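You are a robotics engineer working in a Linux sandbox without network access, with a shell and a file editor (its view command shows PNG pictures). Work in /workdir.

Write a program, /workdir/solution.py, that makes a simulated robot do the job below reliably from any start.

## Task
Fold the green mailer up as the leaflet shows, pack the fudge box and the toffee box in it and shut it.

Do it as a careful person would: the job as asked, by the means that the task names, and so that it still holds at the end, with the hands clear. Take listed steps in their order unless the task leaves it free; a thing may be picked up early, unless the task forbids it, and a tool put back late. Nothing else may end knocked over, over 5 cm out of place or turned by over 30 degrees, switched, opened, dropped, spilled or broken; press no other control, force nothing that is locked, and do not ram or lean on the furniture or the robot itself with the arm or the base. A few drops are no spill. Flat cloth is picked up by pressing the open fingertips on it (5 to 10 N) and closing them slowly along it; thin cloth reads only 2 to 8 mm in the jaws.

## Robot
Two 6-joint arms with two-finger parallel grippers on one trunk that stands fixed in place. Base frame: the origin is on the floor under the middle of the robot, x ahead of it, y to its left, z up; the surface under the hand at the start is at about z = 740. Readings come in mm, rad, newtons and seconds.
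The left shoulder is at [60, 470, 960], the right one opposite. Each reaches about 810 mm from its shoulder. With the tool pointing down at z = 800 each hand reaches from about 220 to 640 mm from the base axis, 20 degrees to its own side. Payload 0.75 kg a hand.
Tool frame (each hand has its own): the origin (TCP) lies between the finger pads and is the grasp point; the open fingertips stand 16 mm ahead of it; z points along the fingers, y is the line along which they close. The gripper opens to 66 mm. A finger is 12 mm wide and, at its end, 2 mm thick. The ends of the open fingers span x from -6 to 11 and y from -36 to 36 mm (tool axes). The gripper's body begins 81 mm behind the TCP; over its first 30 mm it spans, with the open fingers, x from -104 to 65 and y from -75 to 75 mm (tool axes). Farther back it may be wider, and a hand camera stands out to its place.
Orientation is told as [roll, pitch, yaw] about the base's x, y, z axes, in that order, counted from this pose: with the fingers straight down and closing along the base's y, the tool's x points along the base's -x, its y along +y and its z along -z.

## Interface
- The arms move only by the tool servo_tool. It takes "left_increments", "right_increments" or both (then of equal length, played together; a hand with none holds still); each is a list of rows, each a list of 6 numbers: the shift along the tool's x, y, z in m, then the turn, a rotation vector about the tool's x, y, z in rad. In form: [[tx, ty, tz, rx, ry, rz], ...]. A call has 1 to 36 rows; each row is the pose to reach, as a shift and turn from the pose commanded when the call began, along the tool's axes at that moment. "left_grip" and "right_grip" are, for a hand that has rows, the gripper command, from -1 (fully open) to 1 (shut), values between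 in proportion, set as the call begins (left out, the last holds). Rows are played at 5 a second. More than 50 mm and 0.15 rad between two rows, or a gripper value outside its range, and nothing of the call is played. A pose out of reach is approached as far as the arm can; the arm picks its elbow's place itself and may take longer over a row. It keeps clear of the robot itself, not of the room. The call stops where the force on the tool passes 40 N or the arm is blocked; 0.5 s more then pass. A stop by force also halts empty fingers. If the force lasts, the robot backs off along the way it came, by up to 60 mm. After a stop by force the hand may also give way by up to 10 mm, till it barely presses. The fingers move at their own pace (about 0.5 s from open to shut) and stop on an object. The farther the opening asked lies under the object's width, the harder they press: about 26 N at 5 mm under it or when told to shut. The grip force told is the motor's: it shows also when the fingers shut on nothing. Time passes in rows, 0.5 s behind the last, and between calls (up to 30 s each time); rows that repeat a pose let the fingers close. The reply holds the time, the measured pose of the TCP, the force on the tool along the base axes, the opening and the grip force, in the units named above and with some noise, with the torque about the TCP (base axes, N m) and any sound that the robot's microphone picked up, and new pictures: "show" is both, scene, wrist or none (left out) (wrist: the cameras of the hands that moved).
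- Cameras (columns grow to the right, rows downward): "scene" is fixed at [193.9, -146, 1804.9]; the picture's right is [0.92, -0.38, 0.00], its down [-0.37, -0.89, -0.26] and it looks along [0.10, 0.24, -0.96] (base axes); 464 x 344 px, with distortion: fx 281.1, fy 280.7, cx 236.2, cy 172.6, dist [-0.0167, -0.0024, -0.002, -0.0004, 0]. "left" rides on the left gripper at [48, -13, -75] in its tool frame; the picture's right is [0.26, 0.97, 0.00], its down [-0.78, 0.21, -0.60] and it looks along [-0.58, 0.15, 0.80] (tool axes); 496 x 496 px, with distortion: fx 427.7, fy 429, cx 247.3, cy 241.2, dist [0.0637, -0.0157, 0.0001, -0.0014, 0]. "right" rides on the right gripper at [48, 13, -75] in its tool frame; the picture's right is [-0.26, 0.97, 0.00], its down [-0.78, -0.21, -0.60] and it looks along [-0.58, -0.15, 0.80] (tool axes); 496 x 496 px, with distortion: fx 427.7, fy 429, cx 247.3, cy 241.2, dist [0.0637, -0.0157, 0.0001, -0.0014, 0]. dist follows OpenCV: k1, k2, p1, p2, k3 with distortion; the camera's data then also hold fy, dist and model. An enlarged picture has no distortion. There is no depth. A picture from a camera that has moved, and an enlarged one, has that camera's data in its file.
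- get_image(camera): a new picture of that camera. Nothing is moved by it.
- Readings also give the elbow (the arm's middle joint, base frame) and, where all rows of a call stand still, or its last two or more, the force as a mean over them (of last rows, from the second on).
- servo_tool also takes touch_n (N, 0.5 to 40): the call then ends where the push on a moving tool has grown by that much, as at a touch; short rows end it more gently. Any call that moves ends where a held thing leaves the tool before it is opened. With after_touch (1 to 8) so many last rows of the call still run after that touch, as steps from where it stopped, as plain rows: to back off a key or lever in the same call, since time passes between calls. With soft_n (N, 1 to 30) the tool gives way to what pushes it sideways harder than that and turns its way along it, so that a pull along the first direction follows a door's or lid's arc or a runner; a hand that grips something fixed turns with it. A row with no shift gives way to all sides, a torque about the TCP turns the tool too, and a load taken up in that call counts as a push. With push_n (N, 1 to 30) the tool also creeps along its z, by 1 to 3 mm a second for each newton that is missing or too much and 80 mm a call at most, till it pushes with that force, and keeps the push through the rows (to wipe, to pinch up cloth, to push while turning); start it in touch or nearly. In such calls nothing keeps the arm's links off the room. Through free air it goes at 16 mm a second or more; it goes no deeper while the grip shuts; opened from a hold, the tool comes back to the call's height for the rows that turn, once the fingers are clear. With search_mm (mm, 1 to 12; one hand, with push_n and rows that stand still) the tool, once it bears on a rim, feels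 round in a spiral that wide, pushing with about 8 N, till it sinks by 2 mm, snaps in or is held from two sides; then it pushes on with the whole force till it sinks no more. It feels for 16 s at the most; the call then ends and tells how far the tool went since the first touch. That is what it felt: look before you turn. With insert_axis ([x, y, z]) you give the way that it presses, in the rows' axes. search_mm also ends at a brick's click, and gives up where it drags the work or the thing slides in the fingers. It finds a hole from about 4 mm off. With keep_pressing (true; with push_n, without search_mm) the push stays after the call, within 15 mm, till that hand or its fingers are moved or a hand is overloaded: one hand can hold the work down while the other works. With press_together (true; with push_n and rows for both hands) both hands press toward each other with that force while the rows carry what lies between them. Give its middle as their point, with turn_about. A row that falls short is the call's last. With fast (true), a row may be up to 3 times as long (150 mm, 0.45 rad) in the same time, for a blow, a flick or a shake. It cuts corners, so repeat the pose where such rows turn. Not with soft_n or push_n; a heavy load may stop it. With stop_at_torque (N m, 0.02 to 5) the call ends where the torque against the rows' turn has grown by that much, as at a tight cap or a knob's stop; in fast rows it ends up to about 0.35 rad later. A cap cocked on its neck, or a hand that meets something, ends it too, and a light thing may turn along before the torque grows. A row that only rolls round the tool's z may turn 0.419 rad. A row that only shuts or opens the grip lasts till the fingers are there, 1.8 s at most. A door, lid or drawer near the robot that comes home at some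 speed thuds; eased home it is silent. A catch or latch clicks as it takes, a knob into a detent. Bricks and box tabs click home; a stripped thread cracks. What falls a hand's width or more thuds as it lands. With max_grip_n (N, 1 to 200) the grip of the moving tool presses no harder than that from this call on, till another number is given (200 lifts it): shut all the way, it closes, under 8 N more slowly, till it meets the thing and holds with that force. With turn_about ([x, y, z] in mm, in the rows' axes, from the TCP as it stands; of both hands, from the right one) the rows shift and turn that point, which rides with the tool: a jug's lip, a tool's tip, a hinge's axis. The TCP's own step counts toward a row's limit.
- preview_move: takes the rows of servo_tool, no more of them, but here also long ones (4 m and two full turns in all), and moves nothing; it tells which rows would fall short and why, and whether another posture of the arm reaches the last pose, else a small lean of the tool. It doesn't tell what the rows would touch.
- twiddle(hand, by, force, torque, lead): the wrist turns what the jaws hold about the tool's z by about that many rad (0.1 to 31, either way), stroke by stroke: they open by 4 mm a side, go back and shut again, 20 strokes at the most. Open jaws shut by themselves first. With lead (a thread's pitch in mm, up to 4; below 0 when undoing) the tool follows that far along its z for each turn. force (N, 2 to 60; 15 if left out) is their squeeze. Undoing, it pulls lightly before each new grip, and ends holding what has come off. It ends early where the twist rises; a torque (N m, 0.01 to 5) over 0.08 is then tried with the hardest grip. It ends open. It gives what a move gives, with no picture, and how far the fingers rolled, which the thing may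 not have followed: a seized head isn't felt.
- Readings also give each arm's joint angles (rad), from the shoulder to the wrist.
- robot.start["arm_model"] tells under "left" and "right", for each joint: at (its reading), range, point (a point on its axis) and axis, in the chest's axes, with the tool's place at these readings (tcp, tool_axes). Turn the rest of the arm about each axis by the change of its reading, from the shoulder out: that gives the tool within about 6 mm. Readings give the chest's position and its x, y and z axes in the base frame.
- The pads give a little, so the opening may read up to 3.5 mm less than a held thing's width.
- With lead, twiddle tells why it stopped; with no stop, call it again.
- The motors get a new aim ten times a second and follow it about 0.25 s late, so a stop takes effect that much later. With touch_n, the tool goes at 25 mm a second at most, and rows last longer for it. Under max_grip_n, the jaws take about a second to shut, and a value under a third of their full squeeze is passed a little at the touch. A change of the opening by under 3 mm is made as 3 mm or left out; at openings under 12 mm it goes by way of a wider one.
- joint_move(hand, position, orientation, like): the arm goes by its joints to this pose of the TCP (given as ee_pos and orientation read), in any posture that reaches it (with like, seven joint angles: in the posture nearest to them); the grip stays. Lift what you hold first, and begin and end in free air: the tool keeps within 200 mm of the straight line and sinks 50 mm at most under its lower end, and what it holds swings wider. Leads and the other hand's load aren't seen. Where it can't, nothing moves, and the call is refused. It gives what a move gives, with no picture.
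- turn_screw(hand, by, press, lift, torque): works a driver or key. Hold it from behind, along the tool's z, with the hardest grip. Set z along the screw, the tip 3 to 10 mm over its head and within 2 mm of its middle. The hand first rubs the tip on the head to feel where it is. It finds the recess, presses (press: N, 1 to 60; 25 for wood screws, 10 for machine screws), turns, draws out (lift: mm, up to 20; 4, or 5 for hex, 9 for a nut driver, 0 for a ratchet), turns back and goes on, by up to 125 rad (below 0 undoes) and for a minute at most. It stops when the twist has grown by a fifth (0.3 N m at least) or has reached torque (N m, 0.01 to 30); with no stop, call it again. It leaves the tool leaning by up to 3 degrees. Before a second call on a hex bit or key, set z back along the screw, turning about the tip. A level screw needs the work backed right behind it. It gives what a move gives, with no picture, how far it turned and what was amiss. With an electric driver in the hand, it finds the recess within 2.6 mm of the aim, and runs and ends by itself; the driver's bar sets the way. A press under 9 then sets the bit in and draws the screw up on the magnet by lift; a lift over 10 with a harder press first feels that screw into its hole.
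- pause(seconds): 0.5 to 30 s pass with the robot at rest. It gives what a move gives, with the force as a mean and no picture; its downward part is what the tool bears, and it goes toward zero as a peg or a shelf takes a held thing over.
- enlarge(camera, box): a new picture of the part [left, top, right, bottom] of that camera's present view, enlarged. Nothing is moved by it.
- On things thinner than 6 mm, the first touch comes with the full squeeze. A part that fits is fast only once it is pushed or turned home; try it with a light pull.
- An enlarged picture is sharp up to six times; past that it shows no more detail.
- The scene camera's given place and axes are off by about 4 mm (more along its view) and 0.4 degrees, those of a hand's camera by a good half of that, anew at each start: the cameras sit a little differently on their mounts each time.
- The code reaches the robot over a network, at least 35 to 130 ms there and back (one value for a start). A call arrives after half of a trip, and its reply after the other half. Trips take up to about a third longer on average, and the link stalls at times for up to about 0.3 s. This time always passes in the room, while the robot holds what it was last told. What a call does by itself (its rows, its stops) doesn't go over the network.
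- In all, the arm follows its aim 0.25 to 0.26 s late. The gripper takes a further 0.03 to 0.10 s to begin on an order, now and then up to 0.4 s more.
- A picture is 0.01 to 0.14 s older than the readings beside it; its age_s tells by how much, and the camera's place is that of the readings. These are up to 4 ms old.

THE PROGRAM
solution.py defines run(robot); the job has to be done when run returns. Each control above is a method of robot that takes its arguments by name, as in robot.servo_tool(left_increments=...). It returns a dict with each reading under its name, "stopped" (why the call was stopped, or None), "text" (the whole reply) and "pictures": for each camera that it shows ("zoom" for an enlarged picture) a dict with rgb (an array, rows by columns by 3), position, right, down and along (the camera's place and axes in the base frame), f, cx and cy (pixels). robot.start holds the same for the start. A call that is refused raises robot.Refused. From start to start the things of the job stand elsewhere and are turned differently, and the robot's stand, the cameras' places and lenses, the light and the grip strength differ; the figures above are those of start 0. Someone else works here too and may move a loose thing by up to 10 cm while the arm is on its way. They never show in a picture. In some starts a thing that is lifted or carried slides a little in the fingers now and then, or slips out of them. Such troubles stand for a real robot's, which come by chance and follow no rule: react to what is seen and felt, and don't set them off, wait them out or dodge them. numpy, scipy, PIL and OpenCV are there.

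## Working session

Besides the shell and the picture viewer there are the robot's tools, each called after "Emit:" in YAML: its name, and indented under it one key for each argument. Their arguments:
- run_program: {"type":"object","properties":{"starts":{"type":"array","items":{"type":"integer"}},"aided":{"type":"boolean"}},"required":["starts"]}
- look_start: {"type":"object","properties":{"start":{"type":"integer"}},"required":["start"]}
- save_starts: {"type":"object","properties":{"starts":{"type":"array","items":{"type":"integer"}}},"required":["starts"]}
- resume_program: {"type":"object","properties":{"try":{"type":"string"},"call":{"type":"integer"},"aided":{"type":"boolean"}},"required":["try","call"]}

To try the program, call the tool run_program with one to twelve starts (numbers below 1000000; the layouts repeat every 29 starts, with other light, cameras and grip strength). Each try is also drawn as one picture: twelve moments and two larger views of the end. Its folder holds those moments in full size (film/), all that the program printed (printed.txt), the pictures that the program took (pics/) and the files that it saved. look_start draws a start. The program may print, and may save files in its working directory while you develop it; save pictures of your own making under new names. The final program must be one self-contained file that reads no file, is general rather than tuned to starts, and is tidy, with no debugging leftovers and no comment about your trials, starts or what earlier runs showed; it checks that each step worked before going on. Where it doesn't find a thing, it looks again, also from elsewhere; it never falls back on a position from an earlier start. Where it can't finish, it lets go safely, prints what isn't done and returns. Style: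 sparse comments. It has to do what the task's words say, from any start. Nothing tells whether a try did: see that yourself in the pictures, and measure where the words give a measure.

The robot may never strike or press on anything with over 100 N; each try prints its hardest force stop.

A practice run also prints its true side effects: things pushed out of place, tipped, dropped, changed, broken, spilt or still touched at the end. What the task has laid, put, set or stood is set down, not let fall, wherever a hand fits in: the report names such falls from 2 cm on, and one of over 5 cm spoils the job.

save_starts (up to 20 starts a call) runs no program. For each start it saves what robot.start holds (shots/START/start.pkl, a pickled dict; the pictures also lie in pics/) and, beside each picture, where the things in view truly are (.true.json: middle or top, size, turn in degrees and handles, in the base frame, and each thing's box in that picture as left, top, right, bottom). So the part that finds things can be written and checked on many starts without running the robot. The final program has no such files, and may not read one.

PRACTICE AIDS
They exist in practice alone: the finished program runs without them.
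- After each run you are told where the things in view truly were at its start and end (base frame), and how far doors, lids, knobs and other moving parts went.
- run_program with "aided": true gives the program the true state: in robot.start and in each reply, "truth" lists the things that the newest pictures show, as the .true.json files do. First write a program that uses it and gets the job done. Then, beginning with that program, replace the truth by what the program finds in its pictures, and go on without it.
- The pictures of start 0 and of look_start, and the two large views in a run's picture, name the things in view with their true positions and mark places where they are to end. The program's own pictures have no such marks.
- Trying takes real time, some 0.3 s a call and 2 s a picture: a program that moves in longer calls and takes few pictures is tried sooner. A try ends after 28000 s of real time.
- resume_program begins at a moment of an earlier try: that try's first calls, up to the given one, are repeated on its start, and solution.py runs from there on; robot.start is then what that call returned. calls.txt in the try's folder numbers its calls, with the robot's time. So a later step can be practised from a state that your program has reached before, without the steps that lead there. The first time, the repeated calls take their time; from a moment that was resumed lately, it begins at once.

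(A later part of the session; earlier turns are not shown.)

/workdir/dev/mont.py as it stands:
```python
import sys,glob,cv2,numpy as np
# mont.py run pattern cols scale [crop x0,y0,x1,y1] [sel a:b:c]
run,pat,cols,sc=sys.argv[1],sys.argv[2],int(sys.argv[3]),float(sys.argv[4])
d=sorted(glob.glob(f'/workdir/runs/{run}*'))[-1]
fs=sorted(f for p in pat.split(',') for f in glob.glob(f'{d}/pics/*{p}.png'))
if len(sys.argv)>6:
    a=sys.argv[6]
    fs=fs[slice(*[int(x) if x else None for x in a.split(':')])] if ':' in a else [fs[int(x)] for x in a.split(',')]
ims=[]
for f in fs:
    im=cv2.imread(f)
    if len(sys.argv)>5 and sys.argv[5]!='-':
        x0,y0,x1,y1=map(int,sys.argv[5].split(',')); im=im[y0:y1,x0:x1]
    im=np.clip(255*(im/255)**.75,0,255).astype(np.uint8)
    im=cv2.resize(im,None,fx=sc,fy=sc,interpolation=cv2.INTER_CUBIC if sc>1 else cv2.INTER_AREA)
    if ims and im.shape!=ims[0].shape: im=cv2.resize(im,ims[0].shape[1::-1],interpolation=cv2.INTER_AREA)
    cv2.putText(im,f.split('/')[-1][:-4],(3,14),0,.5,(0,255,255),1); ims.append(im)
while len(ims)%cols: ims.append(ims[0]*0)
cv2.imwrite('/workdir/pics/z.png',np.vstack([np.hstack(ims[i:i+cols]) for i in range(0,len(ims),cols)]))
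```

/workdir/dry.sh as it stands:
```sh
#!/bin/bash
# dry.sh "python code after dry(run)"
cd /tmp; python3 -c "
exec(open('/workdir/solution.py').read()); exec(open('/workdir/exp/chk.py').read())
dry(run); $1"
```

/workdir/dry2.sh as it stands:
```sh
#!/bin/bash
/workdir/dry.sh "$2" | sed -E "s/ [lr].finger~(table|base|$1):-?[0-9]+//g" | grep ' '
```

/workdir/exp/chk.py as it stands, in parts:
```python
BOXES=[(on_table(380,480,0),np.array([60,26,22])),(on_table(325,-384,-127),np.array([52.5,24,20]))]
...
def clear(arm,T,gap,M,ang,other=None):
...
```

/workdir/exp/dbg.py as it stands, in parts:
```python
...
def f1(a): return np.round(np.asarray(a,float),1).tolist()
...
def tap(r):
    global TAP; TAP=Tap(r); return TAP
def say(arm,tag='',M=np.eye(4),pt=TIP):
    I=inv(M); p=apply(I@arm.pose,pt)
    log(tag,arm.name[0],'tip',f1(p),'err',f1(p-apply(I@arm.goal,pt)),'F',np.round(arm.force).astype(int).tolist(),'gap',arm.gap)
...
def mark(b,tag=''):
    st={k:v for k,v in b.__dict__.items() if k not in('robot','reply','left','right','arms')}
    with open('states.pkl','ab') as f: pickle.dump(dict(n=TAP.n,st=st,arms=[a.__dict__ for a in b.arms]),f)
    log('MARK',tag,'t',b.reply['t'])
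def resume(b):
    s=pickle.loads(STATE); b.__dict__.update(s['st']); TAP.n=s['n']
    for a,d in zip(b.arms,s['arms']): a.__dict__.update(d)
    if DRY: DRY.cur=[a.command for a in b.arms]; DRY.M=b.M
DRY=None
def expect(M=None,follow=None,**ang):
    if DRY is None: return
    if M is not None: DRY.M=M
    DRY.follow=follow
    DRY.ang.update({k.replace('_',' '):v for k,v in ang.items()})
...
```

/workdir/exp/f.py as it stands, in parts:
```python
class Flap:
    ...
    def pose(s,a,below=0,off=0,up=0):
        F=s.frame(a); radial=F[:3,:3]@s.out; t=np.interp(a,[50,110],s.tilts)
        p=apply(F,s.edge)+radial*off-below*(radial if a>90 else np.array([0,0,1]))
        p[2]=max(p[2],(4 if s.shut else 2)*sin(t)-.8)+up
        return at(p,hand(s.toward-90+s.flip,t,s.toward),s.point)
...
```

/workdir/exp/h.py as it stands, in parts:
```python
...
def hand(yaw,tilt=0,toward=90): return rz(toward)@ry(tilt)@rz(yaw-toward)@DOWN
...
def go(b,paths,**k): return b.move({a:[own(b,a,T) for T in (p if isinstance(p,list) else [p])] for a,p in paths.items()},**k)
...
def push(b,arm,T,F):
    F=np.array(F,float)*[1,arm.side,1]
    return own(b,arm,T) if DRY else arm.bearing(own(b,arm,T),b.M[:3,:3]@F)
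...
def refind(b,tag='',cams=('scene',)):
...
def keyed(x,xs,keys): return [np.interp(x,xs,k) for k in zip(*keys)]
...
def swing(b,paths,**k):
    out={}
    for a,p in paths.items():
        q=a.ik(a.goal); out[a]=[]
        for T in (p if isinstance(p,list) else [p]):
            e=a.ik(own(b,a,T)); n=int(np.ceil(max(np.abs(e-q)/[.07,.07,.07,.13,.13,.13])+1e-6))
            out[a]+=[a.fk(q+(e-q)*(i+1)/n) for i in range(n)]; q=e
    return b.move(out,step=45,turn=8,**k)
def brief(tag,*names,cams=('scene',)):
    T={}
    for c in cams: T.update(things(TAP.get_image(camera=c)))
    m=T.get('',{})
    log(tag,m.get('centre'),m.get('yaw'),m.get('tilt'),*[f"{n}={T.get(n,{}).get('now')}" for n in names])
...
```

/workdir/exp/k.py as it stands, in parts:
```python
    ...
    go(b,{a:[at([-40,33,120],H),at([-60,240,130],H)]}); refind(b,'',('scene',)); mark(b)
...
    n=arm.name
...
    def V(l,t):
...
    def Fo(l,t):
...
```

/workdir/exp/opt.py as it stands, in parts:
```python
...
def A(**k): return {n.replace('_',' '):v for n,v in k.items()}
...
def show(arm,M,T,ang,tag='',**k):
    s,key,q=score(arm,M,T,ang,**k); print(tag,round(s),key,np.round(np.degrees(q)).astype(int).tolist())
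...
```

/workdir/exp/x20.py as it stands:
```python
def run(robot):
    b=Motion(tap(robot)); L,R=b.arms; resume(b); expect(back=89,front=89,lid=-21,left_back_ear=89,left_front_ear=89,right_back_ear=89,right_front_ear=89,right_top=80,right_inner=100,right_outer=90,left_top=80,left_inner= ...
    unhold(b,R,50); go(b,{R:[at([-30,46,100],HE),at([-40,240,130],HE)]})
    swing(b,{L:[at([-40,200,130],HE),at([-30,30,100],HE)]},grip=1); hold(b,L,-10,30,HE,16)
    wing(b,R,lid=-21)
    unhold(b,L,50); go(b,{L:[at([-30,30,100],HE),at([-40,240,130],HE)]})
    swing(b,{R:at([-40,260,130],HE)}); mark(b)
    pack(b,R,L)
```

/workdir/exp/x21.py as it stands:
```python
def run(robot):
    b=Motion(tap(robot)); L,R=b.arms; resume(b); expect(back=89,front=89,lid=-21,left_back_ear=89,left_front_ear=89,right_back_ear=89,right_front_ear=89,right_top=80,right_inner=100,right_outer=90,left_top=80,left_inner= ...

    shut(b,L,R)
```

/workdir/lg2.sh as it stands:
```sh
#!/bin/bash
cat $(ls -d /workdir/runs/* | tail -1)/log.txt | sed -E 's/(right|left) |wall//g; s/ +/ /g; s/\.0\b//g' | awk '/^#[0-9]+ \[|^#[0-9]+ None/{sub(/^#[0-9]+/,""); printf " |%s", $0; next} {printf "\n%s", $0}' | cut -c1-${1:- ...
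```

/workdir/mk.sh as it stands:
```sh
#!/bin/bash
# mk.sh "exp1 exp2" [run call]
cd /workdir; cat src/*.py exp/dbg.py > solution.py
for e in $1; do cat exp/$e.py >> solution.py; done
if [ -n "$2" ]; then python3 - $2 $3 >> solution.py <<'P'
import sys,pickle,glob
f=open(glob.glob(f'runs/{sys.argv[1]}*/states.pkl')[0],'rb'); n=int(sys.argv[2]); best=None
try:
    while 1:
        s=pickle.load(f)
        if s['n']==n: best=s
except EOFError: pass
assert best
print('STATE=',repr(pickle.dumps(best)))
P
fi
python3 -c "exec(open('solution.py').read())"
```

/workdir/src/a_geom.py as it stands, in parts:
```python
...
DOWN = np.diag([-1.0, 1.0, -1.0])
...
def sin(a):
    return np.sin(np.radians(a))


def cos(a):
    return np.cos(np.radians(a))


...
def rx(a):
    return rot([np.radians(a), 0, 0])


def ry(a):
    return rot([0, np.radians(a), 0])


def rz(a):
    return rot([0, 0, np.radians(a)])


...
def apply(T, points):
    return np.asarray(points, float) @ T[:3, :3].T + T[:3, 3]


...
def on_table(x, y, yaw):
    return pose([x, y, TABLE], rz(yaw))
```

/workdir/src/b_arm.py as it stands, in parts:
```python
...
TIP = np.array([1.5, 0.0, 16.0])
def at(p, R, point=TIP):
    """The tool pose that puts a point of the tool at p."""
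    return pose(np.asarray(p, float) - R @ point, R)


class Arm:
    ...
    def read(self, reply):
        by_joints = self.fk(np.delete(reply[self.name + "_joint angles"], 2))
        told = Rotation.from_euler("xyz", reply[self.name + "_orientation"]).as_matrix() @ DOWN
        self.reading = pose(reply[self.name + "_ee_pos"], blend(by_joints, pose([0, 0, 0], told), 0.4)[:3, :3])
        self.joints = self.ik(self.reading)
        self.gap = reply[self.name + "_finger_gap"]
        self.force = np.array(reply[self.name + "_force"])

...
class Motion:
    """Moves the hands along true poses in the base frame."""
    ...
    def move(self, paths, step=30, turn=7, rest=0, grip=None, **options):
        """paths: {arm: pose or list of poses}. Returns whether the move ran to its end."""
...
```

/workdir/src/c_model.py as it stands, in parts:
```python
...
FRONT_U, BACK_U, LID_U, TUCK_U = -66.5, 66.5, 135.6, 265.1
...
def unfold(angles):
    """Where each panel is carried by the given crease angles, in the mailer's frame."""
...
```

Emit:
resume_program:
  try: "054_start16"
  call: 441
  aided: true

```text
start 16: the program ran to its end; ended at 718 s after 82 calls; force stops 2, the hardest at 44 N; side effects: none; picture: runs/055_start16/film.png
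truly, at the start (base frame, mm): green mailer middle [292.0, -4.0, 741.0], turned -86.0 degrees; fudge box middle [381.0, 320.0, 751.0], turned -11.0 degrees; green mailer inside top [296.0, -3.0, 743.0], turned -86.0 degrees; toffee box middle [325.0, -384.0, 750.0], turned -127.0 degrees; green mailer left outer wall middle [283.0, 139.0, 741.0], turned to 0.0 degrees (shut 90.0, open 0.0); green mailer left back ear middle [383.0, 137.0, 741.0], turned to 0.0 degrees (shut 90.0, open 0.0); green mailer left wall top middle [280.0, 177.0, 741.0], turned to 0.0 degrees (shut 90.0, open 0.0); green mailer left inner wall middle [278.0, 214.0, 741.0], turned to 0.0 degrees (shut 90.0, open 0.0); green mailer left front ear middle [184.0, 125.0, 741.0], turned to -0.0 degrees (shut 90.0, open 0.0); green mailer back wall middle [392.0, 3.0, 741.0], turned to -0.0 degrees (shut 90.0, open 0.0); green mailer left lid wing middle [485.0, 131.0, 741.0], turned to 0.0 degrees (shut 90.0, open 0.0); green mailer right wall top middle [303.0, -184.0, 741.0], turned to 0.0 degrees (shut 90.0, open 0.0); green mailer right outer wall middle [300.0, -146.0, 741.0], turned to 0.0 degrees (shut 90.0, open 0.0); green mailer right inner wall middle [305.0, -221.0, 741.0], turned to 0.0 degrees (shut 90.0, open 0.0); green mailer right back ear middle [399.0, -132.0, 741.0], turned to 0.0 degrees (shut 90.0, open 0.0); green mailer right front ear middle [200.0, -145.0, 741.0], turned to -0.0 degrees (shut 90.0, open 0.0)
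truly, at the end (base frame, mm): green mailer middle [328.0, 9.0, 741.0], turned -88.0 degrees; fudge box middle [311.0, 30.0, 754.0], turned -88.0 degrees; green mailer inside top [332.0, 9.0, 743.0], turned -88.0 degrees; toffee box middle [368.0, -23.0, 753.0], turned -87.0 degrees; green mailer left lid wing middle [358.0, 110.0, 874.0], turned to 84.2 degrees (shut 90.0, open 0.0); green mailer tuck flap middle [351.0, 10.0, 944.0], turned to 77.1 degrees (shut 90.0, open 0.0); green mailer lid middle [388.0, 11.0, 875.0], turned to 4.0 degrees (shut 90.0, open 0.0); green mailer left wall top middle [325.0, 114.0, 811.0], turned to 81.4 degrees (shut 90.0, open 0.0); green mailer left inner wall middle [325.0, 111.0, 778.0], turned to 98.0 degrees (shut 90.0, open 0.0); green mailer left outer wall middle [325.0, 118.0, 776.0], turned to 89.7 degrees (shut 90.0, open 0.0); green mailer back wall middle [394.0, 11.0, 776.0], turned to 91.1 degrees (shut 90.0, open 0.0); green mailer right lid wing middle [365.0, -91.0, 874.0], turned to 81.2 degrees (shut 90.0, open 0.0); green mailer left front ear middle [288.0, 113.0, 775.0], turned to 89.6 degrees (shut 90.0, open 0.0); green mailer right wall top middle [332.0, -96.0, 811.0], turned to 81.3 degrees (shut 90.0, open 0.0); green mailer front wall middle [261.0, 7.0, 776.0], turned to 89.5 degrees (shut 90.0, open 0.0); green mailer right outer wall middle [332.0, -99.0, 776.0], turned to 89.7 degrees (shut 90.0, open 0.0)
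truly, parts that move: green mailer left outer wall turns from 90 (shut) to 0 (open) degrees: 0 at the start, 0 to 89.7 on the way, 89.7 at the end; green mailer left back ear turns from 90 (shut) to 0 (open) degrees: 0 at the start, 0 to 89.6 on the way, 89.6 at the end; green mailer left wall top turns from 90 (shut) to 0 (open) degrees: 0 at the start, 0 to 81.4 on the way, 81.4 at the end; green mailer left inner wall turns from 90 (shut) to 0 (open) degrees: 0 at the start, 0 to 98.2 on the way, 98 at the end; green mailer left front ear turns from 90 (shut) to 0 (open) degrees: -0 at the start, -0 to 89.6 on the way, 89.6 at the end; green mailer back wall turns from 90 (shut) to 0 (open) degrees: -0 at the start, -0 to 91.1 on the way, 91.1 at the end; green mailer left lid wing turns from 90 (shut) to 0 (open) degrees: 0 at the start, 0 to 84.3 on the way, 84.2 at the end; green mailer right wall top turns from 90 (shut) to 0 (open) degrees: 0 at the start, 0 to 81.3 on the way, 81.3 at the end
```

```bash
cd /workdir; ./lg2.sh 250
```

```text
#445 grip r tip [324.8, -382.5, 746.5] err [-0.2, 1.5, -0.5] F [3, 1, 0] gap 47.2
#445 force 9.5
#448 down r tip [35.4, -32.3, 15.6] err [2.8, -0.3, -0] F [-2, 0, 2] gap 47.1
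#450 ('', [0.2, 0, 1], -93, 0) ('toffee box', [35.2, -33.1, 20], -94, 18) ('fudge box', [-48.4, 468, 11], 0, 0)
#451 open r tip [30.3, -32.9, 15.2] err [-0.4, -0.9, -1.3] F [8, 12, -4] gap 57.1
#453 ('', [4.2, 0.2, 1], -94, 0) ('toffee box', [41.2, -32.7, 13], -94, 0) ('fudge box', [-48.4, 468, 11], 0, 0)
#454 placed r tip [21.7, -32.7, 44.4] err [1, -0.7, 0.4] F [6, 9, -4] gap 57.1
#456 ('', [4.2, 0.2, 1], -94, 0) ('toffee box', [41.2, -32.7, 13], -94, 0) ('fudge box', [-48.4, 468, 11], 0, 0)
#458 ([404, 5, 741], -4, 0) F 90 B - lid -20 tk - |L fe - be 90 w 90,81,98 wg 84 |R fe 90 be - w 90,81,98 wg 81
#458 M [404.1, 4.9] -3.7
#458 MARK t 663.6
#462 grip l tip [369, 471, 745.7] err [-1, -4, -1.3] F [-1, 1, 1] gap 50.5
#462 force 10.3
#465 down l tip [-14.8, 33, 11] err [1.2, -0, 2] F [-10, 10, 4] gap 50.4
#467 ('', [-0.1, 0.1, 1], -94, 0) ('toffee box', [37, -32.6, 13], -94, 0) ('fudge box', [-15.4, 20.1, 15], -94, 3)
#469 placed l tip [-16.2, 31.2, 38.3] err [-0.2, -1.8, 2.3] F [9, -12, -4] gap 59.4
#471 ('', [-1.1, 0, 1], -93, 0) ('toffee box', [36.1, -32.7, 13], -94, 0) ('fudge box', [-16.4, 20.1, 14], -94, 0)
#473 ([403, 5, 741], -3, 0) F 89 B - lid -20 tk - |L fe - be 90 w -,81,98 wg 84 |R fe 90 be 90 w 90,81,98 wg 81
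#473 M [402.4, 5.1] -3.4
#473 MARK t 686.6
#476 -10,88 want [48.2, 45, 207.9] l tip [44.6, 45.9, 202.3] err [-0.2, 0.2, 6.4] F [16, -10, 2] gap 66 | [403, 5, 741] -93 0 lid=-7.7 tuck flap=100.3 back =90.2 front =89.3 lid wing=84 lid wing=81.2
#479 0,96 want [24.6, 45, 196.8] l tip [25.6, 46.1, 191.9] err [0.9, -1.9, 6.5] F [14, -10, 1] gap 66 | [403, 5, 741] -93 0 lid=-5.9 tuck flap=108.8 back =90.6 front =89.3 lid wing=84 lid wing=81.2
#482 10,102 want [4.6, 45, 183.4] l tip [11.8, 51.1, 178.3] err [4, 1.5, 4.8] F [5, -3, 6] gap 66 | [391, 9, 741] -93 0 lid=-10.8 tuck flap=113.4 back =91.1 front =89.4 lid wing=84 lid wing=81.2
#485 20,106 want [-12.5, 45, 168.5] l tip [-9.9, 48.4, 157.6] err [4.1, 1, 0] F [4, 0, 3] gap 66 | [372, 7, 741] -90 0 lid=-12.9 tuck flap=121.3 back =91.1 front =89.4 lid wing=84 lid wing=81.1
#488 30,108 want [-27.3, 45, 152.2] l tip [-24.6, 50.7, 144.7] err [2.5, 1.9, 2.4] F [13, -7, -2] gap 66 | [366, 8, 741] -89 0 lid=-12 tuck flap=111.8 back =91.1 front =89.4 lid wing=83.9 lid wing=81.1
#491 40,110 want [-38.9, 45, 133.9] l tip [-33.1, 50.1, 132.6] err [3.6, 0.2, 7] F [10, -5, 2] gap 66 | [365, 8, 741] -89 0 lid=-7 tuck flap=84.9 back =91.1 front =89.4 lid wing=83.9 lid wing=81.1
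#494 50,112 want [-46.9, 45, 114.1] l tip [-38.8, 47.6, 123] err [4, -2.8, 15.2] F [7, -6, 5] gap 66 | [365, 8, 741] -89 0 lid=1.3 tuck flap=87 back =91.1 front =89.4 lid wing=83.9 lid wing=81.1
#496 MARK t 702.5
#497 58,113 want [-51.2, 45, 97.7] l tip [-39.1, 45.9, 114.9] err [6.5, -4.5, 21.9] F [4, -3, 11] gap 66 | [365, 8, 741] -89 0 lid=6.8 tuck flap=90.2 back =91.1 front =89.4 lid wing=83.9 lid wing=81.1
#500 63,113 want [-53.1, 45, 87.4] l tip [-38.1, 44.5, 109.8] err [8.5, -6, 26.3] F [4, -3, 13] gap 66 | [365, 8, 742] -89 0 lid=12.5 tuck flap=91.3 back =89.6 front =89.4 lid wing=84.3 lid wing=81.1
#503 68,110 want [-56.3, 45, 77] l tip [-40.3, 44.3, 101.2] err [8.9, -6.6, 27.6] F [1, -1, 12] gap 66 | [367, 7, 745] -89 3 lid=24 tuck flap=89.5 back =89.2 front =89.4 lid wing=84.3 lid wing=81.2
#505 MARK t 705.8
#506 B70 l tip [-62.6, 44.3, 107.8] err [14.4, -4, 25.9] F [1, 2, 8] gap 66 | [356, 7, 741] -90 0 lid=16.7 tuck flap=83.2 back =91.1 front =89.4 lid wing=84.2 lid wing=81.3
#509 B75 l tip [-62, 44.5, 115.4] err [21.4, -3.7, 29.7] F [0, 3, 20] gap 66.1 | [352, 8, 741] -91 0 lid=11.3 tuck flap=82.9 back =91.1 front =89.4 lid wing=84.2 lid wing=81.3
#512 B82 l tip [-61.3, 43.3, 115.8] err [24.4, -4.9, 40] F [4, 8, 35] gap 66.1 | [352, 8, 742] -91 0 lid=11.3 tuck flap=83.1 back =91.1 front =89.4 lid wing=84.2 lid wing=81.3
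#515 >> stopped in row 2 (hand): the force on the tool passed its limit at 42 N (the readings are from after the stop); the commanded pose is now the measured one
#515 B90 l tip [-60.1, 42.4, 117] err [0, 0, 0] F [0, 1, 6] gap 66.1 | [352, 8, 742] -91 0 lid=12.2 tuck flap=82.7 back =90.3 front =89.4 lid wing=84.2 lid wing=81.3
#518 >> stopped in row 11 (hand): the force on the tool passed its limit at 44 N (the readings are from after the stop); the commanded pose is now the measured one
#518 B93 l tip [-60.8, 41.8, 115.4] err [0, 0, 0] F [-2, 1, 4] gap 66.1 | [352, 7, 742] -91 0 lid=13.9 tuck flap=82.7 back =89.7 front =89.5 lid wing=84.2 lid wing=81.3
#523 released ([328, 9, 741], 2, 0) F 90 B 91 lid 4 tk 77 |L fe - be 90 w -,81,98 wg 84 |R fe 90 be - w 90,81,- wg 81
#523 M [328.5, 9.1] 1.8
#523 MARK t 717.5
```

```bash
cd /workdir
python3 - <<'E'
s=open('exp/k.py').read(); s=s[:s.index('def shut')]
s+='''def shut(b,arm,holder,lid=-21,vc=55,r=42):
    n=arm.name
    def Rh(nrm,phi): return ry(-nrm)@rx(phi-90)@rz(-90)@DOWN
    def V(l,t):
        F=unfold({'back':90.5,'lid':l,'tuck':t}); mid=(apply(F['tuck'],[TUCK_U+r,vc,0])+apply(F['lid'],[TUCK_U-r,vc,0]))/2
        return at(mid,Rh(l-90+t/2,np.interp(l,[-21,20],[30,42])))
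    def see(tag): say(arm,tag,b.M); brief('','lid','tuck flap','back wall','front wall','left lid wing','right lid wing',cams=('scene',n))
    def Fo(l,t):
        fa=6.5*min(1,(t-76)/30); fb=np.interp(l,[-21,0],[1,5.5]); a=l+t-90; return [fa*sin(a)-fb*cos(l),0,-fa*cos(a)-fb*sin(l)]
    def leg(l0,t0,l1,t1):
        expect(lid=l1,tuck=t1); k=max(2,int(abs(l1-l0)/6))
        b.move({arm:[push(b,arm,V(l,t),Fo(l,t)) for l,t in zip(np.linspace(l0,l1,k+1)[1:],np.linspace(t0,t1,k+1)[1:])]},grip=1-min(66,2*r*cos(t1/2)+1)/33,step=8,turn=5); see(f'{l1},{t1} want {f1(apply(V(l1,t1),TIP))}')
    G=at([-38,105,52],hand(-180,22,180))
    swing(b,{holder:G@pose([0,0,-70]),arm:V(lid,76)@pose([0,0,-90])},grip=-1); go(b,{holder:G},grip=0,step=15); go(b,{holder:G},grip=1,rest=3); b.move({holder:push(b,holder,G,[0,0,-6])}); say(holder,'holds',b.M)
    go(b,{arm:[V(lid,76)@pose([0,0,-15])]}); go(b,{arm:V(lid,76)},step=5); see('on')
    leg(lid,76,-10,88); leg(-10,88,2,102); leg(2,102,20,102)
    go(b,{holder:G},grip=.2,rest=2); go(b,{holder:[G@pose([0,0,-40]),pose([-20,120,50])@G]}); see('free'); mark(b)
    leg(20,102,38,102); leg(38,102,52,112); leg(52,112,60,112); leg(60,112,67,112); mark(b)
    def B(l,nrm,g=66): return at(apply(unfold({'back':90.5,'lid':l})['lid'],[TUCK_U-r,vc,0]),Rh(nrm,42),TIP+[0,g/2,0])
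    b.move({arm:push(b,arm,B(68,15,48),[-2,0,-6])},step=6,turn=5); see('turned')
    for l,nrm in ((72,8),(80,4),(90,0),(93,0)):
        expect(lid=min(l,90),tuck=100); b.move({arm:push(b,arm,B(l,nrm),[0,0,-8])},grip=-1,step=6,turn=5); see(f'B{l}')
    go(b,{arm:[B(90,0),pose([0,0,80])@B(90,0)]},step=8); refind(b,'released',('scene',n)); mark(b)
'''
open('exp/k.py','w').write(s)
E
sed -i 's/    pack(b,R,L)//; s/shut(b,L)/shut(b,L,R)/' exp/x21.py; ./mk.sh "h f g k x21" 055 473; ./dry2.sh 'box.|lid|tuck'
```

```text
1 l LIMIT q1 l REACH l.finger~Lwing:0
3 r.finger~Rfront ear:0 r.finger~Router:0 r.finger~Rtop:0 r.finger~Rinner:0
4 r.finger~Rfront ear:0 r.finger~Router:0 r.finger~Rtop:0 r.finger~Rinner:0
5 l LIMIT q1
6 l LIMIT q1 l.finger~Lwing:1
9 l.finger~Lwing:2
18 r.cam~tuck:10 r.cam~Rwing:0
19 r.cam~tuck:11
31 l JUMP l LIMIT q5
34 l JUMP l LIMIT q5
time 33.9 calls 51
```

```bash
cd /workdir; cat > /tmp/s.py <<'E'
exec(open('/workdir/exp/opt.py').read())
BOXES.clear()
base=A(back=90,front=89,left_back_ear=89,left_front_ear=89,right_back_ear=89,right_front_ear=89,right_top=80,right_inner=100,right_outer=90,left_top=80,left_inner=100,left_outer=90,right_wing=84,left_wing=84)
r=42
for x0 in (402,350):
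 M=on_table(x0,0,-3)
 for flip,vc in ((-90,62),(90,62)):
  for phi in (35,48,62):
    print(x0,flip,phi)
    for l,t in ((-21,76),(20,102),(67,112)):
        F=unfold({'back':90.5,'lid':l,'tuck':t}); mid=(apply(F['tuck'],[TUCK_U+r,vc,0])+apply(F['lid'],[TUCK_U-r,vc,0]))/2
        T=at(mid,ry(-(l-90+t/2))@rx(phi-90)@rz(flip)@DOWN)
        if x0==402 or l<0: show(L,M,T,dict(base,lid=l,tuck=t),f'   {l}',touch=('lid','tuck'),gap=round(2*r*cos(t/2)))
E
python3 /tmp/s.py | tr '\n' ' ' | sed -E 's/ (402|350) /\n\1 /g; s/ +/ /g'
```

```text
402 -90 35 -21 -12 ('joint', 'q1') [23, 79, 11, 80, 103, -16] 20 3 ('finger', 'left wing') [30, 33, 89, 67, 62, -89] 67 3 ('finger', 'left wing') [42, 28, 123, 134, 38, 165]
402 -90 48 -21 -11 ('joint', 'q1') [25, 78, 11, 77, 114, -16] 20 7 ('finger', 'left wing') [33, 35, 79, 50, 67, -73] 67 3 ('joint', 'q4') [48, 23, 122, 145, 19, 161]
402 -90 62 -21 -10 ('joint', 'q2') [27, 77, 11, 73, 126, -17] 20 13 ('finger', 'left wing') [36, 39, 65, 34, 77, -60] 67 -21 ('joint', 'q4') [55, 22, 116, -92, 5, 44]
402 90 35 -21 -12 ('joint', 'q1') [23, 79, 11, 80, 103, 164] 20 2 ('finger', 'left wing') [30, 33, 89, 67, 62, 90] 67 2 ('finger', 'left wing') [42, 28, 123, 134, 38, -15]
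402 90 48 -21 -11 ('joint', 'q1') [25, 78, 11, 77, 114, 164] 20 7 ('finger', 'left wing') [33, 34, 79, 50, 67, 106] 67 3 ('joint', 'q4') [48, 23, 122, 145, 19, -19]
402 90 62 -21 -10 ('joint', 'q2') [27, 77, 11, 73, 126, 163] 20 13 ('finger', 'left wing') [36, 39, 66, 34, 77, 119] 67 -21 ('joint', 'q4') [55, 22, 117, -97, 5, -132]
350 -90 35 -21 4 ('finger', 'left wing') [26, 58, 54, 77, 97, -37]
350 -90 48 -21 -11 ('joint', 'q1') [27, 78, 11, 77, 112, -16]
350 -90 62 -21 -10 ('joint', 'q2') [30, 77, 11, 73, 124, -16]
350 90 35 -21 3 ('finger', 'left wing') [25, 57, 55, 77, 97, 142]
350 90 48 -21 -11 ('joint', 'q1') [27, 78, 11, 77, 112, 164]
350 90 62 -21 -10 ('joint', 'q2') [29, 77, 11, 73, 124, 164] 
```

```bash
cd /workdir; python3 - <<'E'
s=open('exp/k.py').read(); s=s[:s.index('def shut')]
s+='''def shut(b,arm,holder,lid=-21,vc=58):
    n=arm.name
    def Rh(nrm,phi): return ry(-nrm)@rx(phi-90)@rz(-90)@DOWN
    LL=[-21,0,15,35,45,55,70]
    def B(l,rb,nrm,g,phi=44): return at(apply(unfold({'back':90.5,'lid':l})['lid'],[TUCK_U-rb,vc,0]),Rh(nrm,phi),TIP+[0,g/2,0])
    def K(l): return keyed(l,LL,[(14,-50,30,76),(28,-46,36,76),(42,-41,44,76),(62,-21,44,104),(62,-10.5,44,108),(62,.5,44,113),(62,15.5,44,113)])
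    def V(l,g): rb,nrm,phi,t=K(l); return B(l,rb,nrm,g,phi)
    def see(tag): say(arm,tag,b.M); brief('','lid','tuck flap','back wall','front wall','left lid wing','right lid wing',cams=('scene',n))
    def Fo(l):
        t=K(l)[3]; fa=7*min(1,(t-76)/30); fb=np.interp(l,[-21,0,35],[1,4.5,6.5]); a=l+t-90; return [fa*sin(a)-fb*cos(l),0,-fa*cos(a)-fb*sin(l)-np.interp(l,[-21,0,25,40],[0,3,3,0])]
    def leg(l0,l1,g):
        expect(lid=l1,tuck=K(l1)[3]); k=max(2,int(abs(l1-l0)/6))
        b.move({arm:[push(b,arm,V(l,g),Fo(l)) for l in np.linspace(l0,l1,k+1)[1:]]},grip=1-g/33,step=8,turn=5); see(f'{l1} want {f1(apply(V(l1,g),TIP))}')
    G=at([-42,105,52],hand(-180,24,180))
    swing(b,{holder:G@pose([0,0,-70]),arm:V(lid,66)@pose([0,0,-90])},grip=-1); go(b,{holder:G},grip=0,step=15); go(b,{holder:G},grip=1,rest=3); b.move({holder:push(b,holder,G,[0,0,-6])}); say(holder,'holds',b.M)
    go(b,{arm:[V(lid,66)@pose([0,3,-15])]}); go(b,{arm:V(lid,66)@pose([0,3,0])},step=5); see('on')
    leg(lid,0,66); leg(0,14,66)
    go(b,{holder:G},grip=.2,rest=2); go(b,{holder:[pose([-20,0,35])@G,pose([-30,130,60])@G]}); see('free'); mark(b)
    leg(14,25,66); leg(25,35,66); leg(35,45,62); leg(45,55,59); leg(55,62,59); leg(62,70,59); mark(b)
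    b.move({arm:push(b,arm,B(71,58,5,59),[-2,0,-7])},step=6,turn=5); see('turned')
    for l,rb in ((74,54),(81,52),(90,52),(93,52)):
        expect(lid=min(l,90),tuck=100); b.move({arm:push(b,arm,B(l,rb,0,66),[0,0,-9])},grip=-1,step=6,turn=5); see(f'B{l}')
    go(b,{arm:[B(90,52,0,66),pose([0,0,80])@B(90,52,0,66)]},step=8); refind(b,'released',('scene',n)); mark(b)
'''
open('exp/k.py','w').write(s)
E
./mk.sh "h f g k x21" 055 473; ./dry2.sh 'box.|lid|tuck'
```

```text
2 r.finger~front:2
3 r.finger~front:2 r.finger~Rfront ear:0 r.finger~Router:0 r.finger~Rtop:0 r.finger~Rinner:0
4 r.finger~front:2 r.finger~Rfront ear:0 r.finger~Router:0 r.finger~Rtop:0 r.finger~Rinner:0
6 l.finger~Lwing:1
15 r.finger~front:2 r.cam~Rwing:7
time 32.2 calls 54
```

```bash
cd /workdir; sed -i 's/G=at(\[-42,105,52\]/G=at([-38,105,53]/' exp/k.py; ./mk.sh "h f g k x21" 055 473
```

```text
(no output)
```

Emit:
resume_program:
  try: "055_start16"
  call: 473
  aided: true

```text
start 16: the program ran to its end; ended at 722 s after 54 calls; force stops 0; side effects: xmas box flap is still touched; picture: runs/056_start16/film.png
truly, at the start (base frame, mm): green mailer middle [292.0, -4.0, 741.0], turned -86.0 degrees; fudge box middle [381.0, 320.0, 751.0], turned -11.0 degrees; green mailer inside top [296.0, -3.0, 743.0], turned -86.0 degrees; toffee box middle [325.0, -384.0, 750.0], turned -127.0 degrees; green mailer left outer wall middle [283.0, 139.0, 741.0], turned to 0.0 degrees (shut 90.0, open 0.0); green mailer left back ear middle [383.0, 137.0, 741.0], turned to 0.0 degrees (shut 90.0, open 0.0); green mailer left wall top middle [280.0, 177.0, 741.0], turned to 0.0 degrees (shut 90.0, open 0.0); green mailer left inner wall middle [278.0, 214.0, 741.0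], turned to 0.0 degrees (shut 90.0, open 0.0); green mailer left front ear middle [184.0, 125.0, 741.0], turned to -0.0 degrees (shut 90.0, open 0.0); green mailer back wall middle [392.0, 3.0, 741.0], turned to -0.0 degrees (shut 90.0, open 0.0); green mailer left lid wing middle [485.0, 131.0, 741.0], turned to 0.0 degrees (shut 90.0, open 0.0); green mailer right wall top middle [303.0, -184.0, 741.0], turned to 0.0 degrees (shut 90.0, open 0.0); green mailer right outer wall middle [300.0, -146.0, 741.0], turned to 0.0 degrees (shut 90.0, open 0.0); green mailer right inner wall middle [305.0, -221.0, 741.0], turned to 0.0 degrees (shut 90.0, open 0.0); green mailer right back ear middle [399.0, -132.0, 741.0], turned to 0.0 degrees (shut 90.0, open 0.0); green mailer right front ear middle [200.0, -145.0, 741.0], turned to -0.0 degrees (shut 90.0, open 0.0)
truly, at the end (base frame, mm): green mailer middle [379.0, 9.0, 741.0], turned -93.0 degrees; green mailer tuck flap middle [332.0, 12.0, 889.0], turned to 83.9 degrees (shut 90.0, open 0.0); green mailer left lid wing middle [386.0, 107.0, 843.0], turned to 87.9 degrees (shut 90.0, open 0.0); green mailer lid middle [400.0, 8.0, 859.0], turned to 40.6 degrees (shut 90.0, open 0.0); green mailer front wall middle [312.0, 13.0, 776.0], turned to 89.4 degrees (shut 90.0, open 0.0); green mailer right lid wing middle [375.0, -89.0, 843.0], turned to 87.8 degrees (shut 90.0, open 0.0); green mailer right wall top middle [373.0, -96.0, 810.0], turned to 93.8 degrees (shut 90.0, open 0.0); green mailer right front ear middle [336.0, -94.0, 775.0], turned to 89.6 degrees (shut 90.0, open 0.0); green mailer right outer wall middle [373.0, -99.0, 776.0], turned to 89.6 degrees (shut 90.0, open 0.0); green mailer right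 inner wall middle [373.0, -92.0, 776.0], turned to 85.6 degrees (shut 90.0, open 0.0); mailer leaflet middle [776.0, 75.0, 873.0], turned -70.0 degrees
truly, parts that move: green mailer left outer wall turns from 90 (shut) to 0 (open) degrees: 0 at the start, 0 to 0 on the way, 0 at the end; green mailer left back ear turns from 90 (shut) to 0 (open) degrees: 0 at the start, 0 to 89.6 on the way, 89.6 at the end; green mailer left wall top turns from 90 (shut) to 0 (open) degrees: 0 at the start, 0 to 81.3 on the way, 81.3 at the end; green mailer left inner wall turns from 90 (shut) to 0 (open) degrees: 0 at the start, 0 to 98.1 on the way, 98 at the end; green mailer left front ear turns from 90 (shut) to 0 (open) degrees: -0 at the start, -0 to 89.6 on the way, 89.6 at the end; green mailer back wall turns from 90 (shut) to 0 (open) degrees: -0 at the start, -0 to 91.1 on the way, 91.1 at the end; green mailer left lid wing turns from 90 (shut) to 0 (open) degrees: 0 at the start, 0 to 88.6 on the way, 87.9 at the end; green mailer right wall top turns from 90 (shut) to 0 (open) degrees: 0 at the start, 0 to 94.9 on the way, 93.8 at the end
```

```bash
cd /workdir; ./lg2.sh 250 | sed -E 's/ lid wing=/ w/g; s/tuck flap/tk/'
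```

```text
#477 holds r tip [-37.4, -105.8, 52.7] err [2.8, 3, 6.4] F [0, 0, 9] gap 8.5
#479 on l tip [89.9, 58.8, 203.3] err [1.6, 0.8, 2.2] F [17, -8, -2] gap 66 | [402, 3, 741] -93 0 lid=-18 tk=75.6 back =89.7 front =89.3 w84 w81.2
#482 0 want [43.4, 58, 195.6] l tip [38.4, 56.1, 193.1] err [2.3, 1.7, 3.1] F [15, -7, -2] gap 66 | [402, 3, 741] -93 0 lid=5.2 tk=75.9 back =91.1 front =89.3 w84 w81.2
#485 14 want [20.2, 58, 178.1] l tip [15.1, 56.6, 174] err [3.5, 1.8, 3.4] F [16, -6, -1] gap 66 | [402, 3, 741] -93 0 lid=20.7 tk=75.9 back =91.1 front =89.3 w84 w81.2
#489 free l tip [13.3, 55.8, 173.7] err [1.7, 1, 3.1] F [11, -5, -1] gap 66 | [398, 4, 741] -92 0 lid=18.2 tk=76.1 back =91.1 front =89.4 w84 w81.1
#491 MARK t 705.1
#492 25 want [5.4, 58, 157.9] l tip [-0.8, 58, 154.6] err [2.6, 0.2, 10.3] F [12, -6, 1] gap 66 | [391, 6, 741] -89 0 lid=22.2 tk=105.7 back =91.1 front =89.4 w84 w81.2
#495 35 want [-3.1, 58, 137.9] l tip [-1.5, 59.5, 139.7] err [5.5, -1.9, 15] F [10, -4, 4] gap 66 | [390, 6, 741] -89 0 lid=22.4 tk=122.1 back =91.1 front =89.4 w84 w81.5
#498 45 want [-11.8, 58, 124.3] l tip [-6.6, 59.5, 132.1] err [5.6, -3.1, 18.2] F [11, -6, 5] gap 61 | [386, 6, 741] -88 0 lid=22.9 tk=130.2 back =91.1 front =89.4 w83.2 w81.7
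#501 55 want [-18.5, 58, 109.4] l tip [-13.6, 56, 125.1] err [2.6, -7.5, 23.7] F [3, -3, 10] gap 59.7 | [385, 6, 742] -89 0 lid=29.7 tk=130.4 back =91.1 front =89.4 w86.2 w84.5
#504 62 want [-22.6, 58, 98.9] l tip [-17.1, 56.4, 112.6] err [1.7, -7.8, 20.8] F [5, -6, 8] gap 60.1 | [387, 8, 742] -91 0 lid=39.9 tk=131 back =91.1 front =89.4 w87.8 w87.7
#507 70 want [-25.7, 58, 86.3] l tip [-18.5, 56.8, 98.7] err [1.9, -8.2, 18.3] F [-2, -2, 15] gap 59.8 | [388, 9, 742] -93 0 lid=52.1 tk=132.8 back =90.7 front =89.4 w88.3 w88.1
#509 MARK t 713.3
#510 turned l tip [-25.8, 57.7, 97.5] err [12.1, -2.2, 16.2] F [-1, 2, 11] gap 60.4 | [387, 10, 741] -93 0 lid=60 tk=133 back =91.1 front =89.4 w88.5 w88.5
#513 B74 l tip [-30.9, 58.4, 98.5] err [13, -3.9, 18.5] F [2, 0, 11] gap 66 | [383, 11, 741] -93 0 lid=60.9 tk=127.8 back =91.1 front =89.4 w88.5 w88.5
#516 B81 l tip [-31.5, 58.1, 97] err [16.4, -4.3, 25.6] F [4, 1, 22] gap 66.1 | [383, 11, 741] -93 0 lid=62.2 tk=128 back =91.1 front =89.4 w88.6 w88.6
#519 B90 l tip [-31.1, 57.7, 95.7] err [18, -4.9, 36.2] F [-2, 10, 29] gap 66.1 | [383, 10, 742] -93 0 lid=63.6 tk=128.1 back =90.7 front =89.4 w88.6 w88.6
#522 B93 l tip [-30.3, 57.2, 95.4] err [18.7, -5.4, 40] F [-2, 12, 31] gap 66.1 | [384, 10, 742] -93 0 lid=64.8 tk=128.2 back =89.9 front =89.4 w88.6 w88.6
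#527 released ([379, 9, 741], -3, 0) F 89 B 91 lid 41 tk 84 |L fe 90 be 90 w -,81,98 wg 88 |R fe 90 be - w 90,94,86 wg 88
#527 M [378.5, 9.4] -3
#527 MARK t 722.4
```

```bash
cd /workdir; ls runs/056_start16/pics | tail -24 | grep png | tr '\n' ' '; python3 dev/mont.py 056 left 4 0.75 - 4,5,6,8,9,10,12,14
```

```text
584_scene.png 585_left.png 587_scene.png 588_left.png 590_scene.png 591_left.png 593_scene.png 594_left.png 596_scene.png 597_left.png 599_scene.png 600_left.png 
```

View /workdir/pics/z.png

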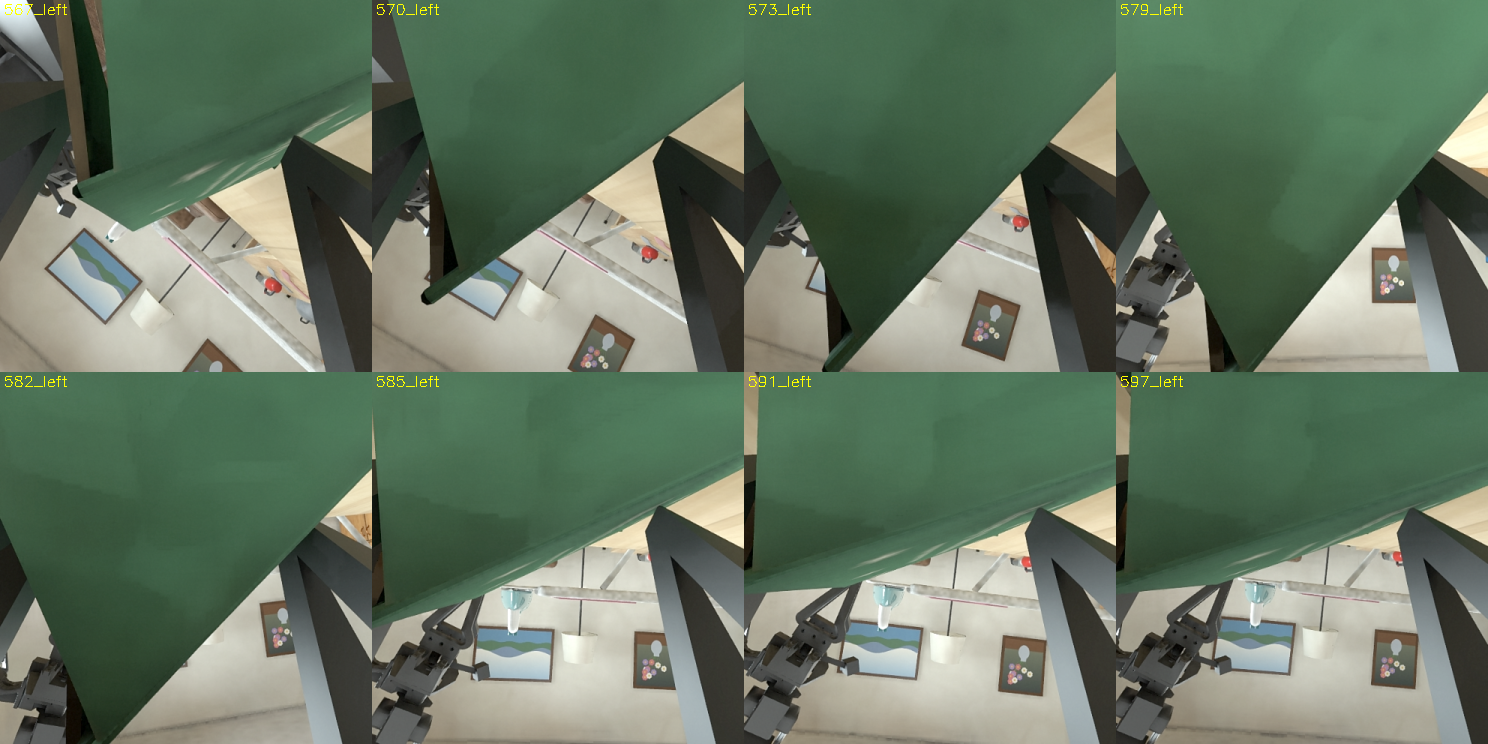

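```bash
cd /workdir; python3 dev/mont.py 056 scene 3 3 200,70,360,210 4,7,9,11,14,15
```

```text
(no output)
```

View /workdir/pics/z.png

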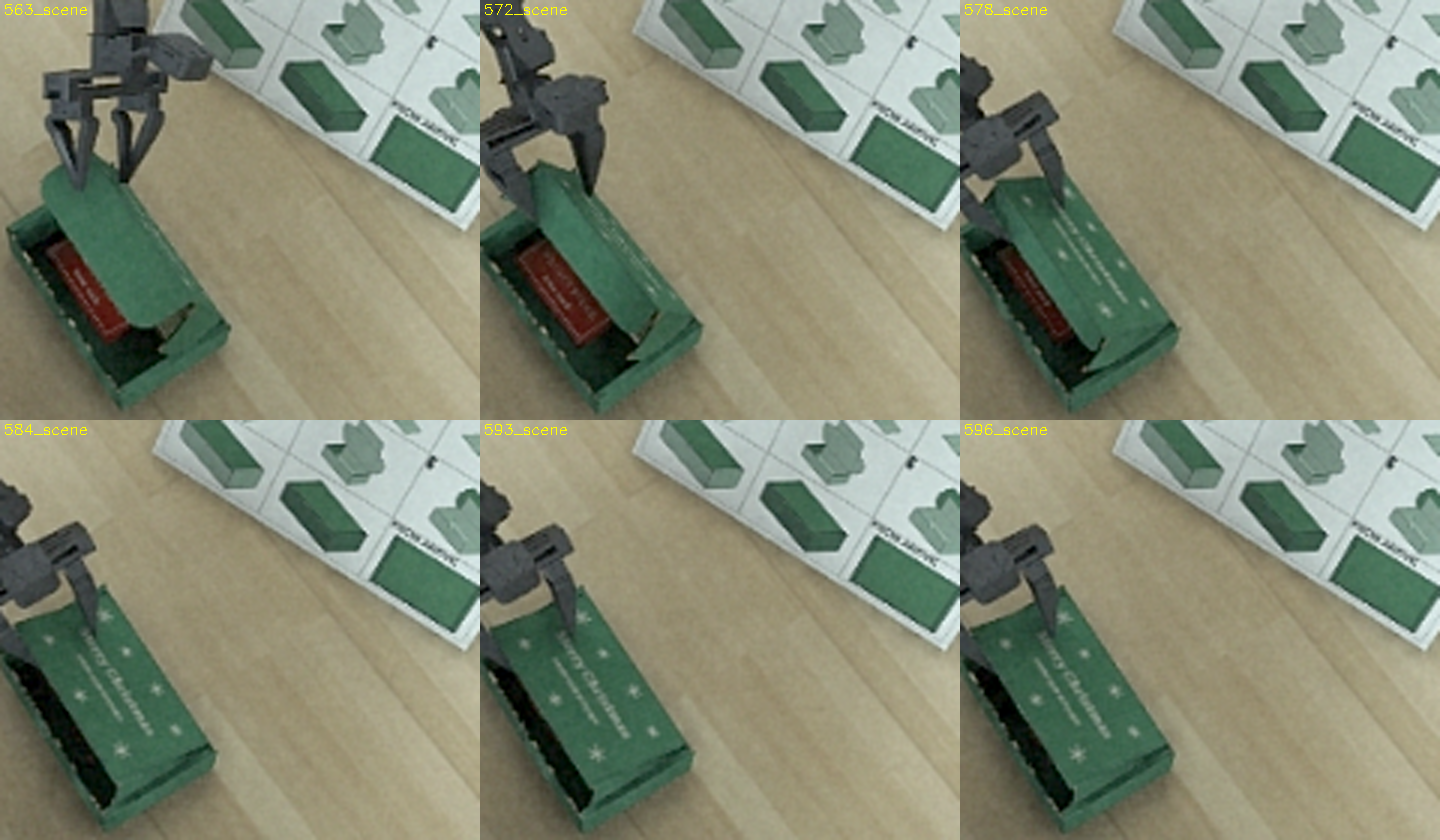

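```bash
cd /workdir
cat >> exp/k.py <<'E'
def tuck_in(b,arm,l0,t0,vc=50,ra=38,rb=48):
    n=arm.name
    def Rh(nrm,phi=42): return ry(-nrm)@rx(phi-90)@rz(90)@DOWN
    def gap(t): return np.sqrt(ra*ra+rb*rb+2*ra*rb*cos(t))
    def B(l,nrm,g,r=rb): return at(apply(unfold({'back':90.5,'lid':l})['lid'],[TUCK_U-r,vc,0]),Rh(nrm),TIP-[0,g/2,0])
    def V(l,t): return B(l,l-90+np.degrees(np.arcsin(ra*sin(t)/gap(t))),gap(t))
    def see(tag): say(arm,tag,b.M); brief('','lid','tuck flap','back wall','front wall','left lid wing','right lid wing',cams=('scene',n))
    def Fo(l,t): fa=6*min(1,(t-t0)/30); fb=5*min(1,(l-l0)/12); a=l+t-90; return [fa*sin(a)-fb*cos(l),0,-fa*cos(a)-fb*sin(l)]
    def leg(la,ta,lb,tb):
        expect(lid=lb,tuck=tb); b.move({arm:[push(b,arm,V(l,t),Fo(l,t)) for l,t in zip(np.linspace(la,lb,4)[1:],np.linspace(ta,tb,4)[1:])]},grip=1-min(66,gap(tb)+1)/33,step=6,turn=4); see(f'{lb},{tb} want {f1(apply(V(lb,tb),TIP))}')
    swing(b,{arm:V(l0,t0)@pose([0,0,-80])},grip=-1); go(b,{arm:V(l0,t0)@pose([0,0,-15])}); go(b,{arm:V(l0,t0)},step=5); see('on')
    leg(l0,t0,l0+6,98); leg(l0+6,98,54,112); leg(54,112,62,112); leg(62,112,69,112); mark(b)
    b.move({arm:push(b,arm,B(70,8,gap(112)),[-2,0,-6])},step=6,turn=5); see('turned')
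    for l,nrm in ((73,3),(81,0),(90,0),(93,0)):
        expect(lid=min(l,90),tuck=100); b.move({arm:push(b,arm,B(l,nrm,66),[0,0,-9])},grip=-1,step=6,turn=5); see(f'B{l}')
    mark(b); go(b,{arm:[B(90,0,66),pose([0,0,90])@B(90,0,66)]},step=8); refind(b,'released',('scene',n)); mark(b)
E
cat > exp/x22.py <<'E'
def run(robot):
    b=Motion(tap(robot)); L,R=b.arms; resume(b); expect(back=90,front=89,lid=38,left_back_ear=89,left_front_ear=89,right_back_ear=89,right_front_ear=89,right_top=80,right_inner=100,right_outer=90,left_top=80,left_inner=100,left_outer=90,tuck=84,left_wing=88,right_wing=88)
    b.move({L:pose([0,60,50])@L.goal}); T=refind(b)
    tuck_in(b,L,*((38,84) if DRY else (T['lid']['now'],T['tuck flap']['now'])))
E
./mk.sh "h f g k x22" 056 527; ./dry2.sh 'box.|lid|tuck'
```

```text
time 22.2 calls 37
```

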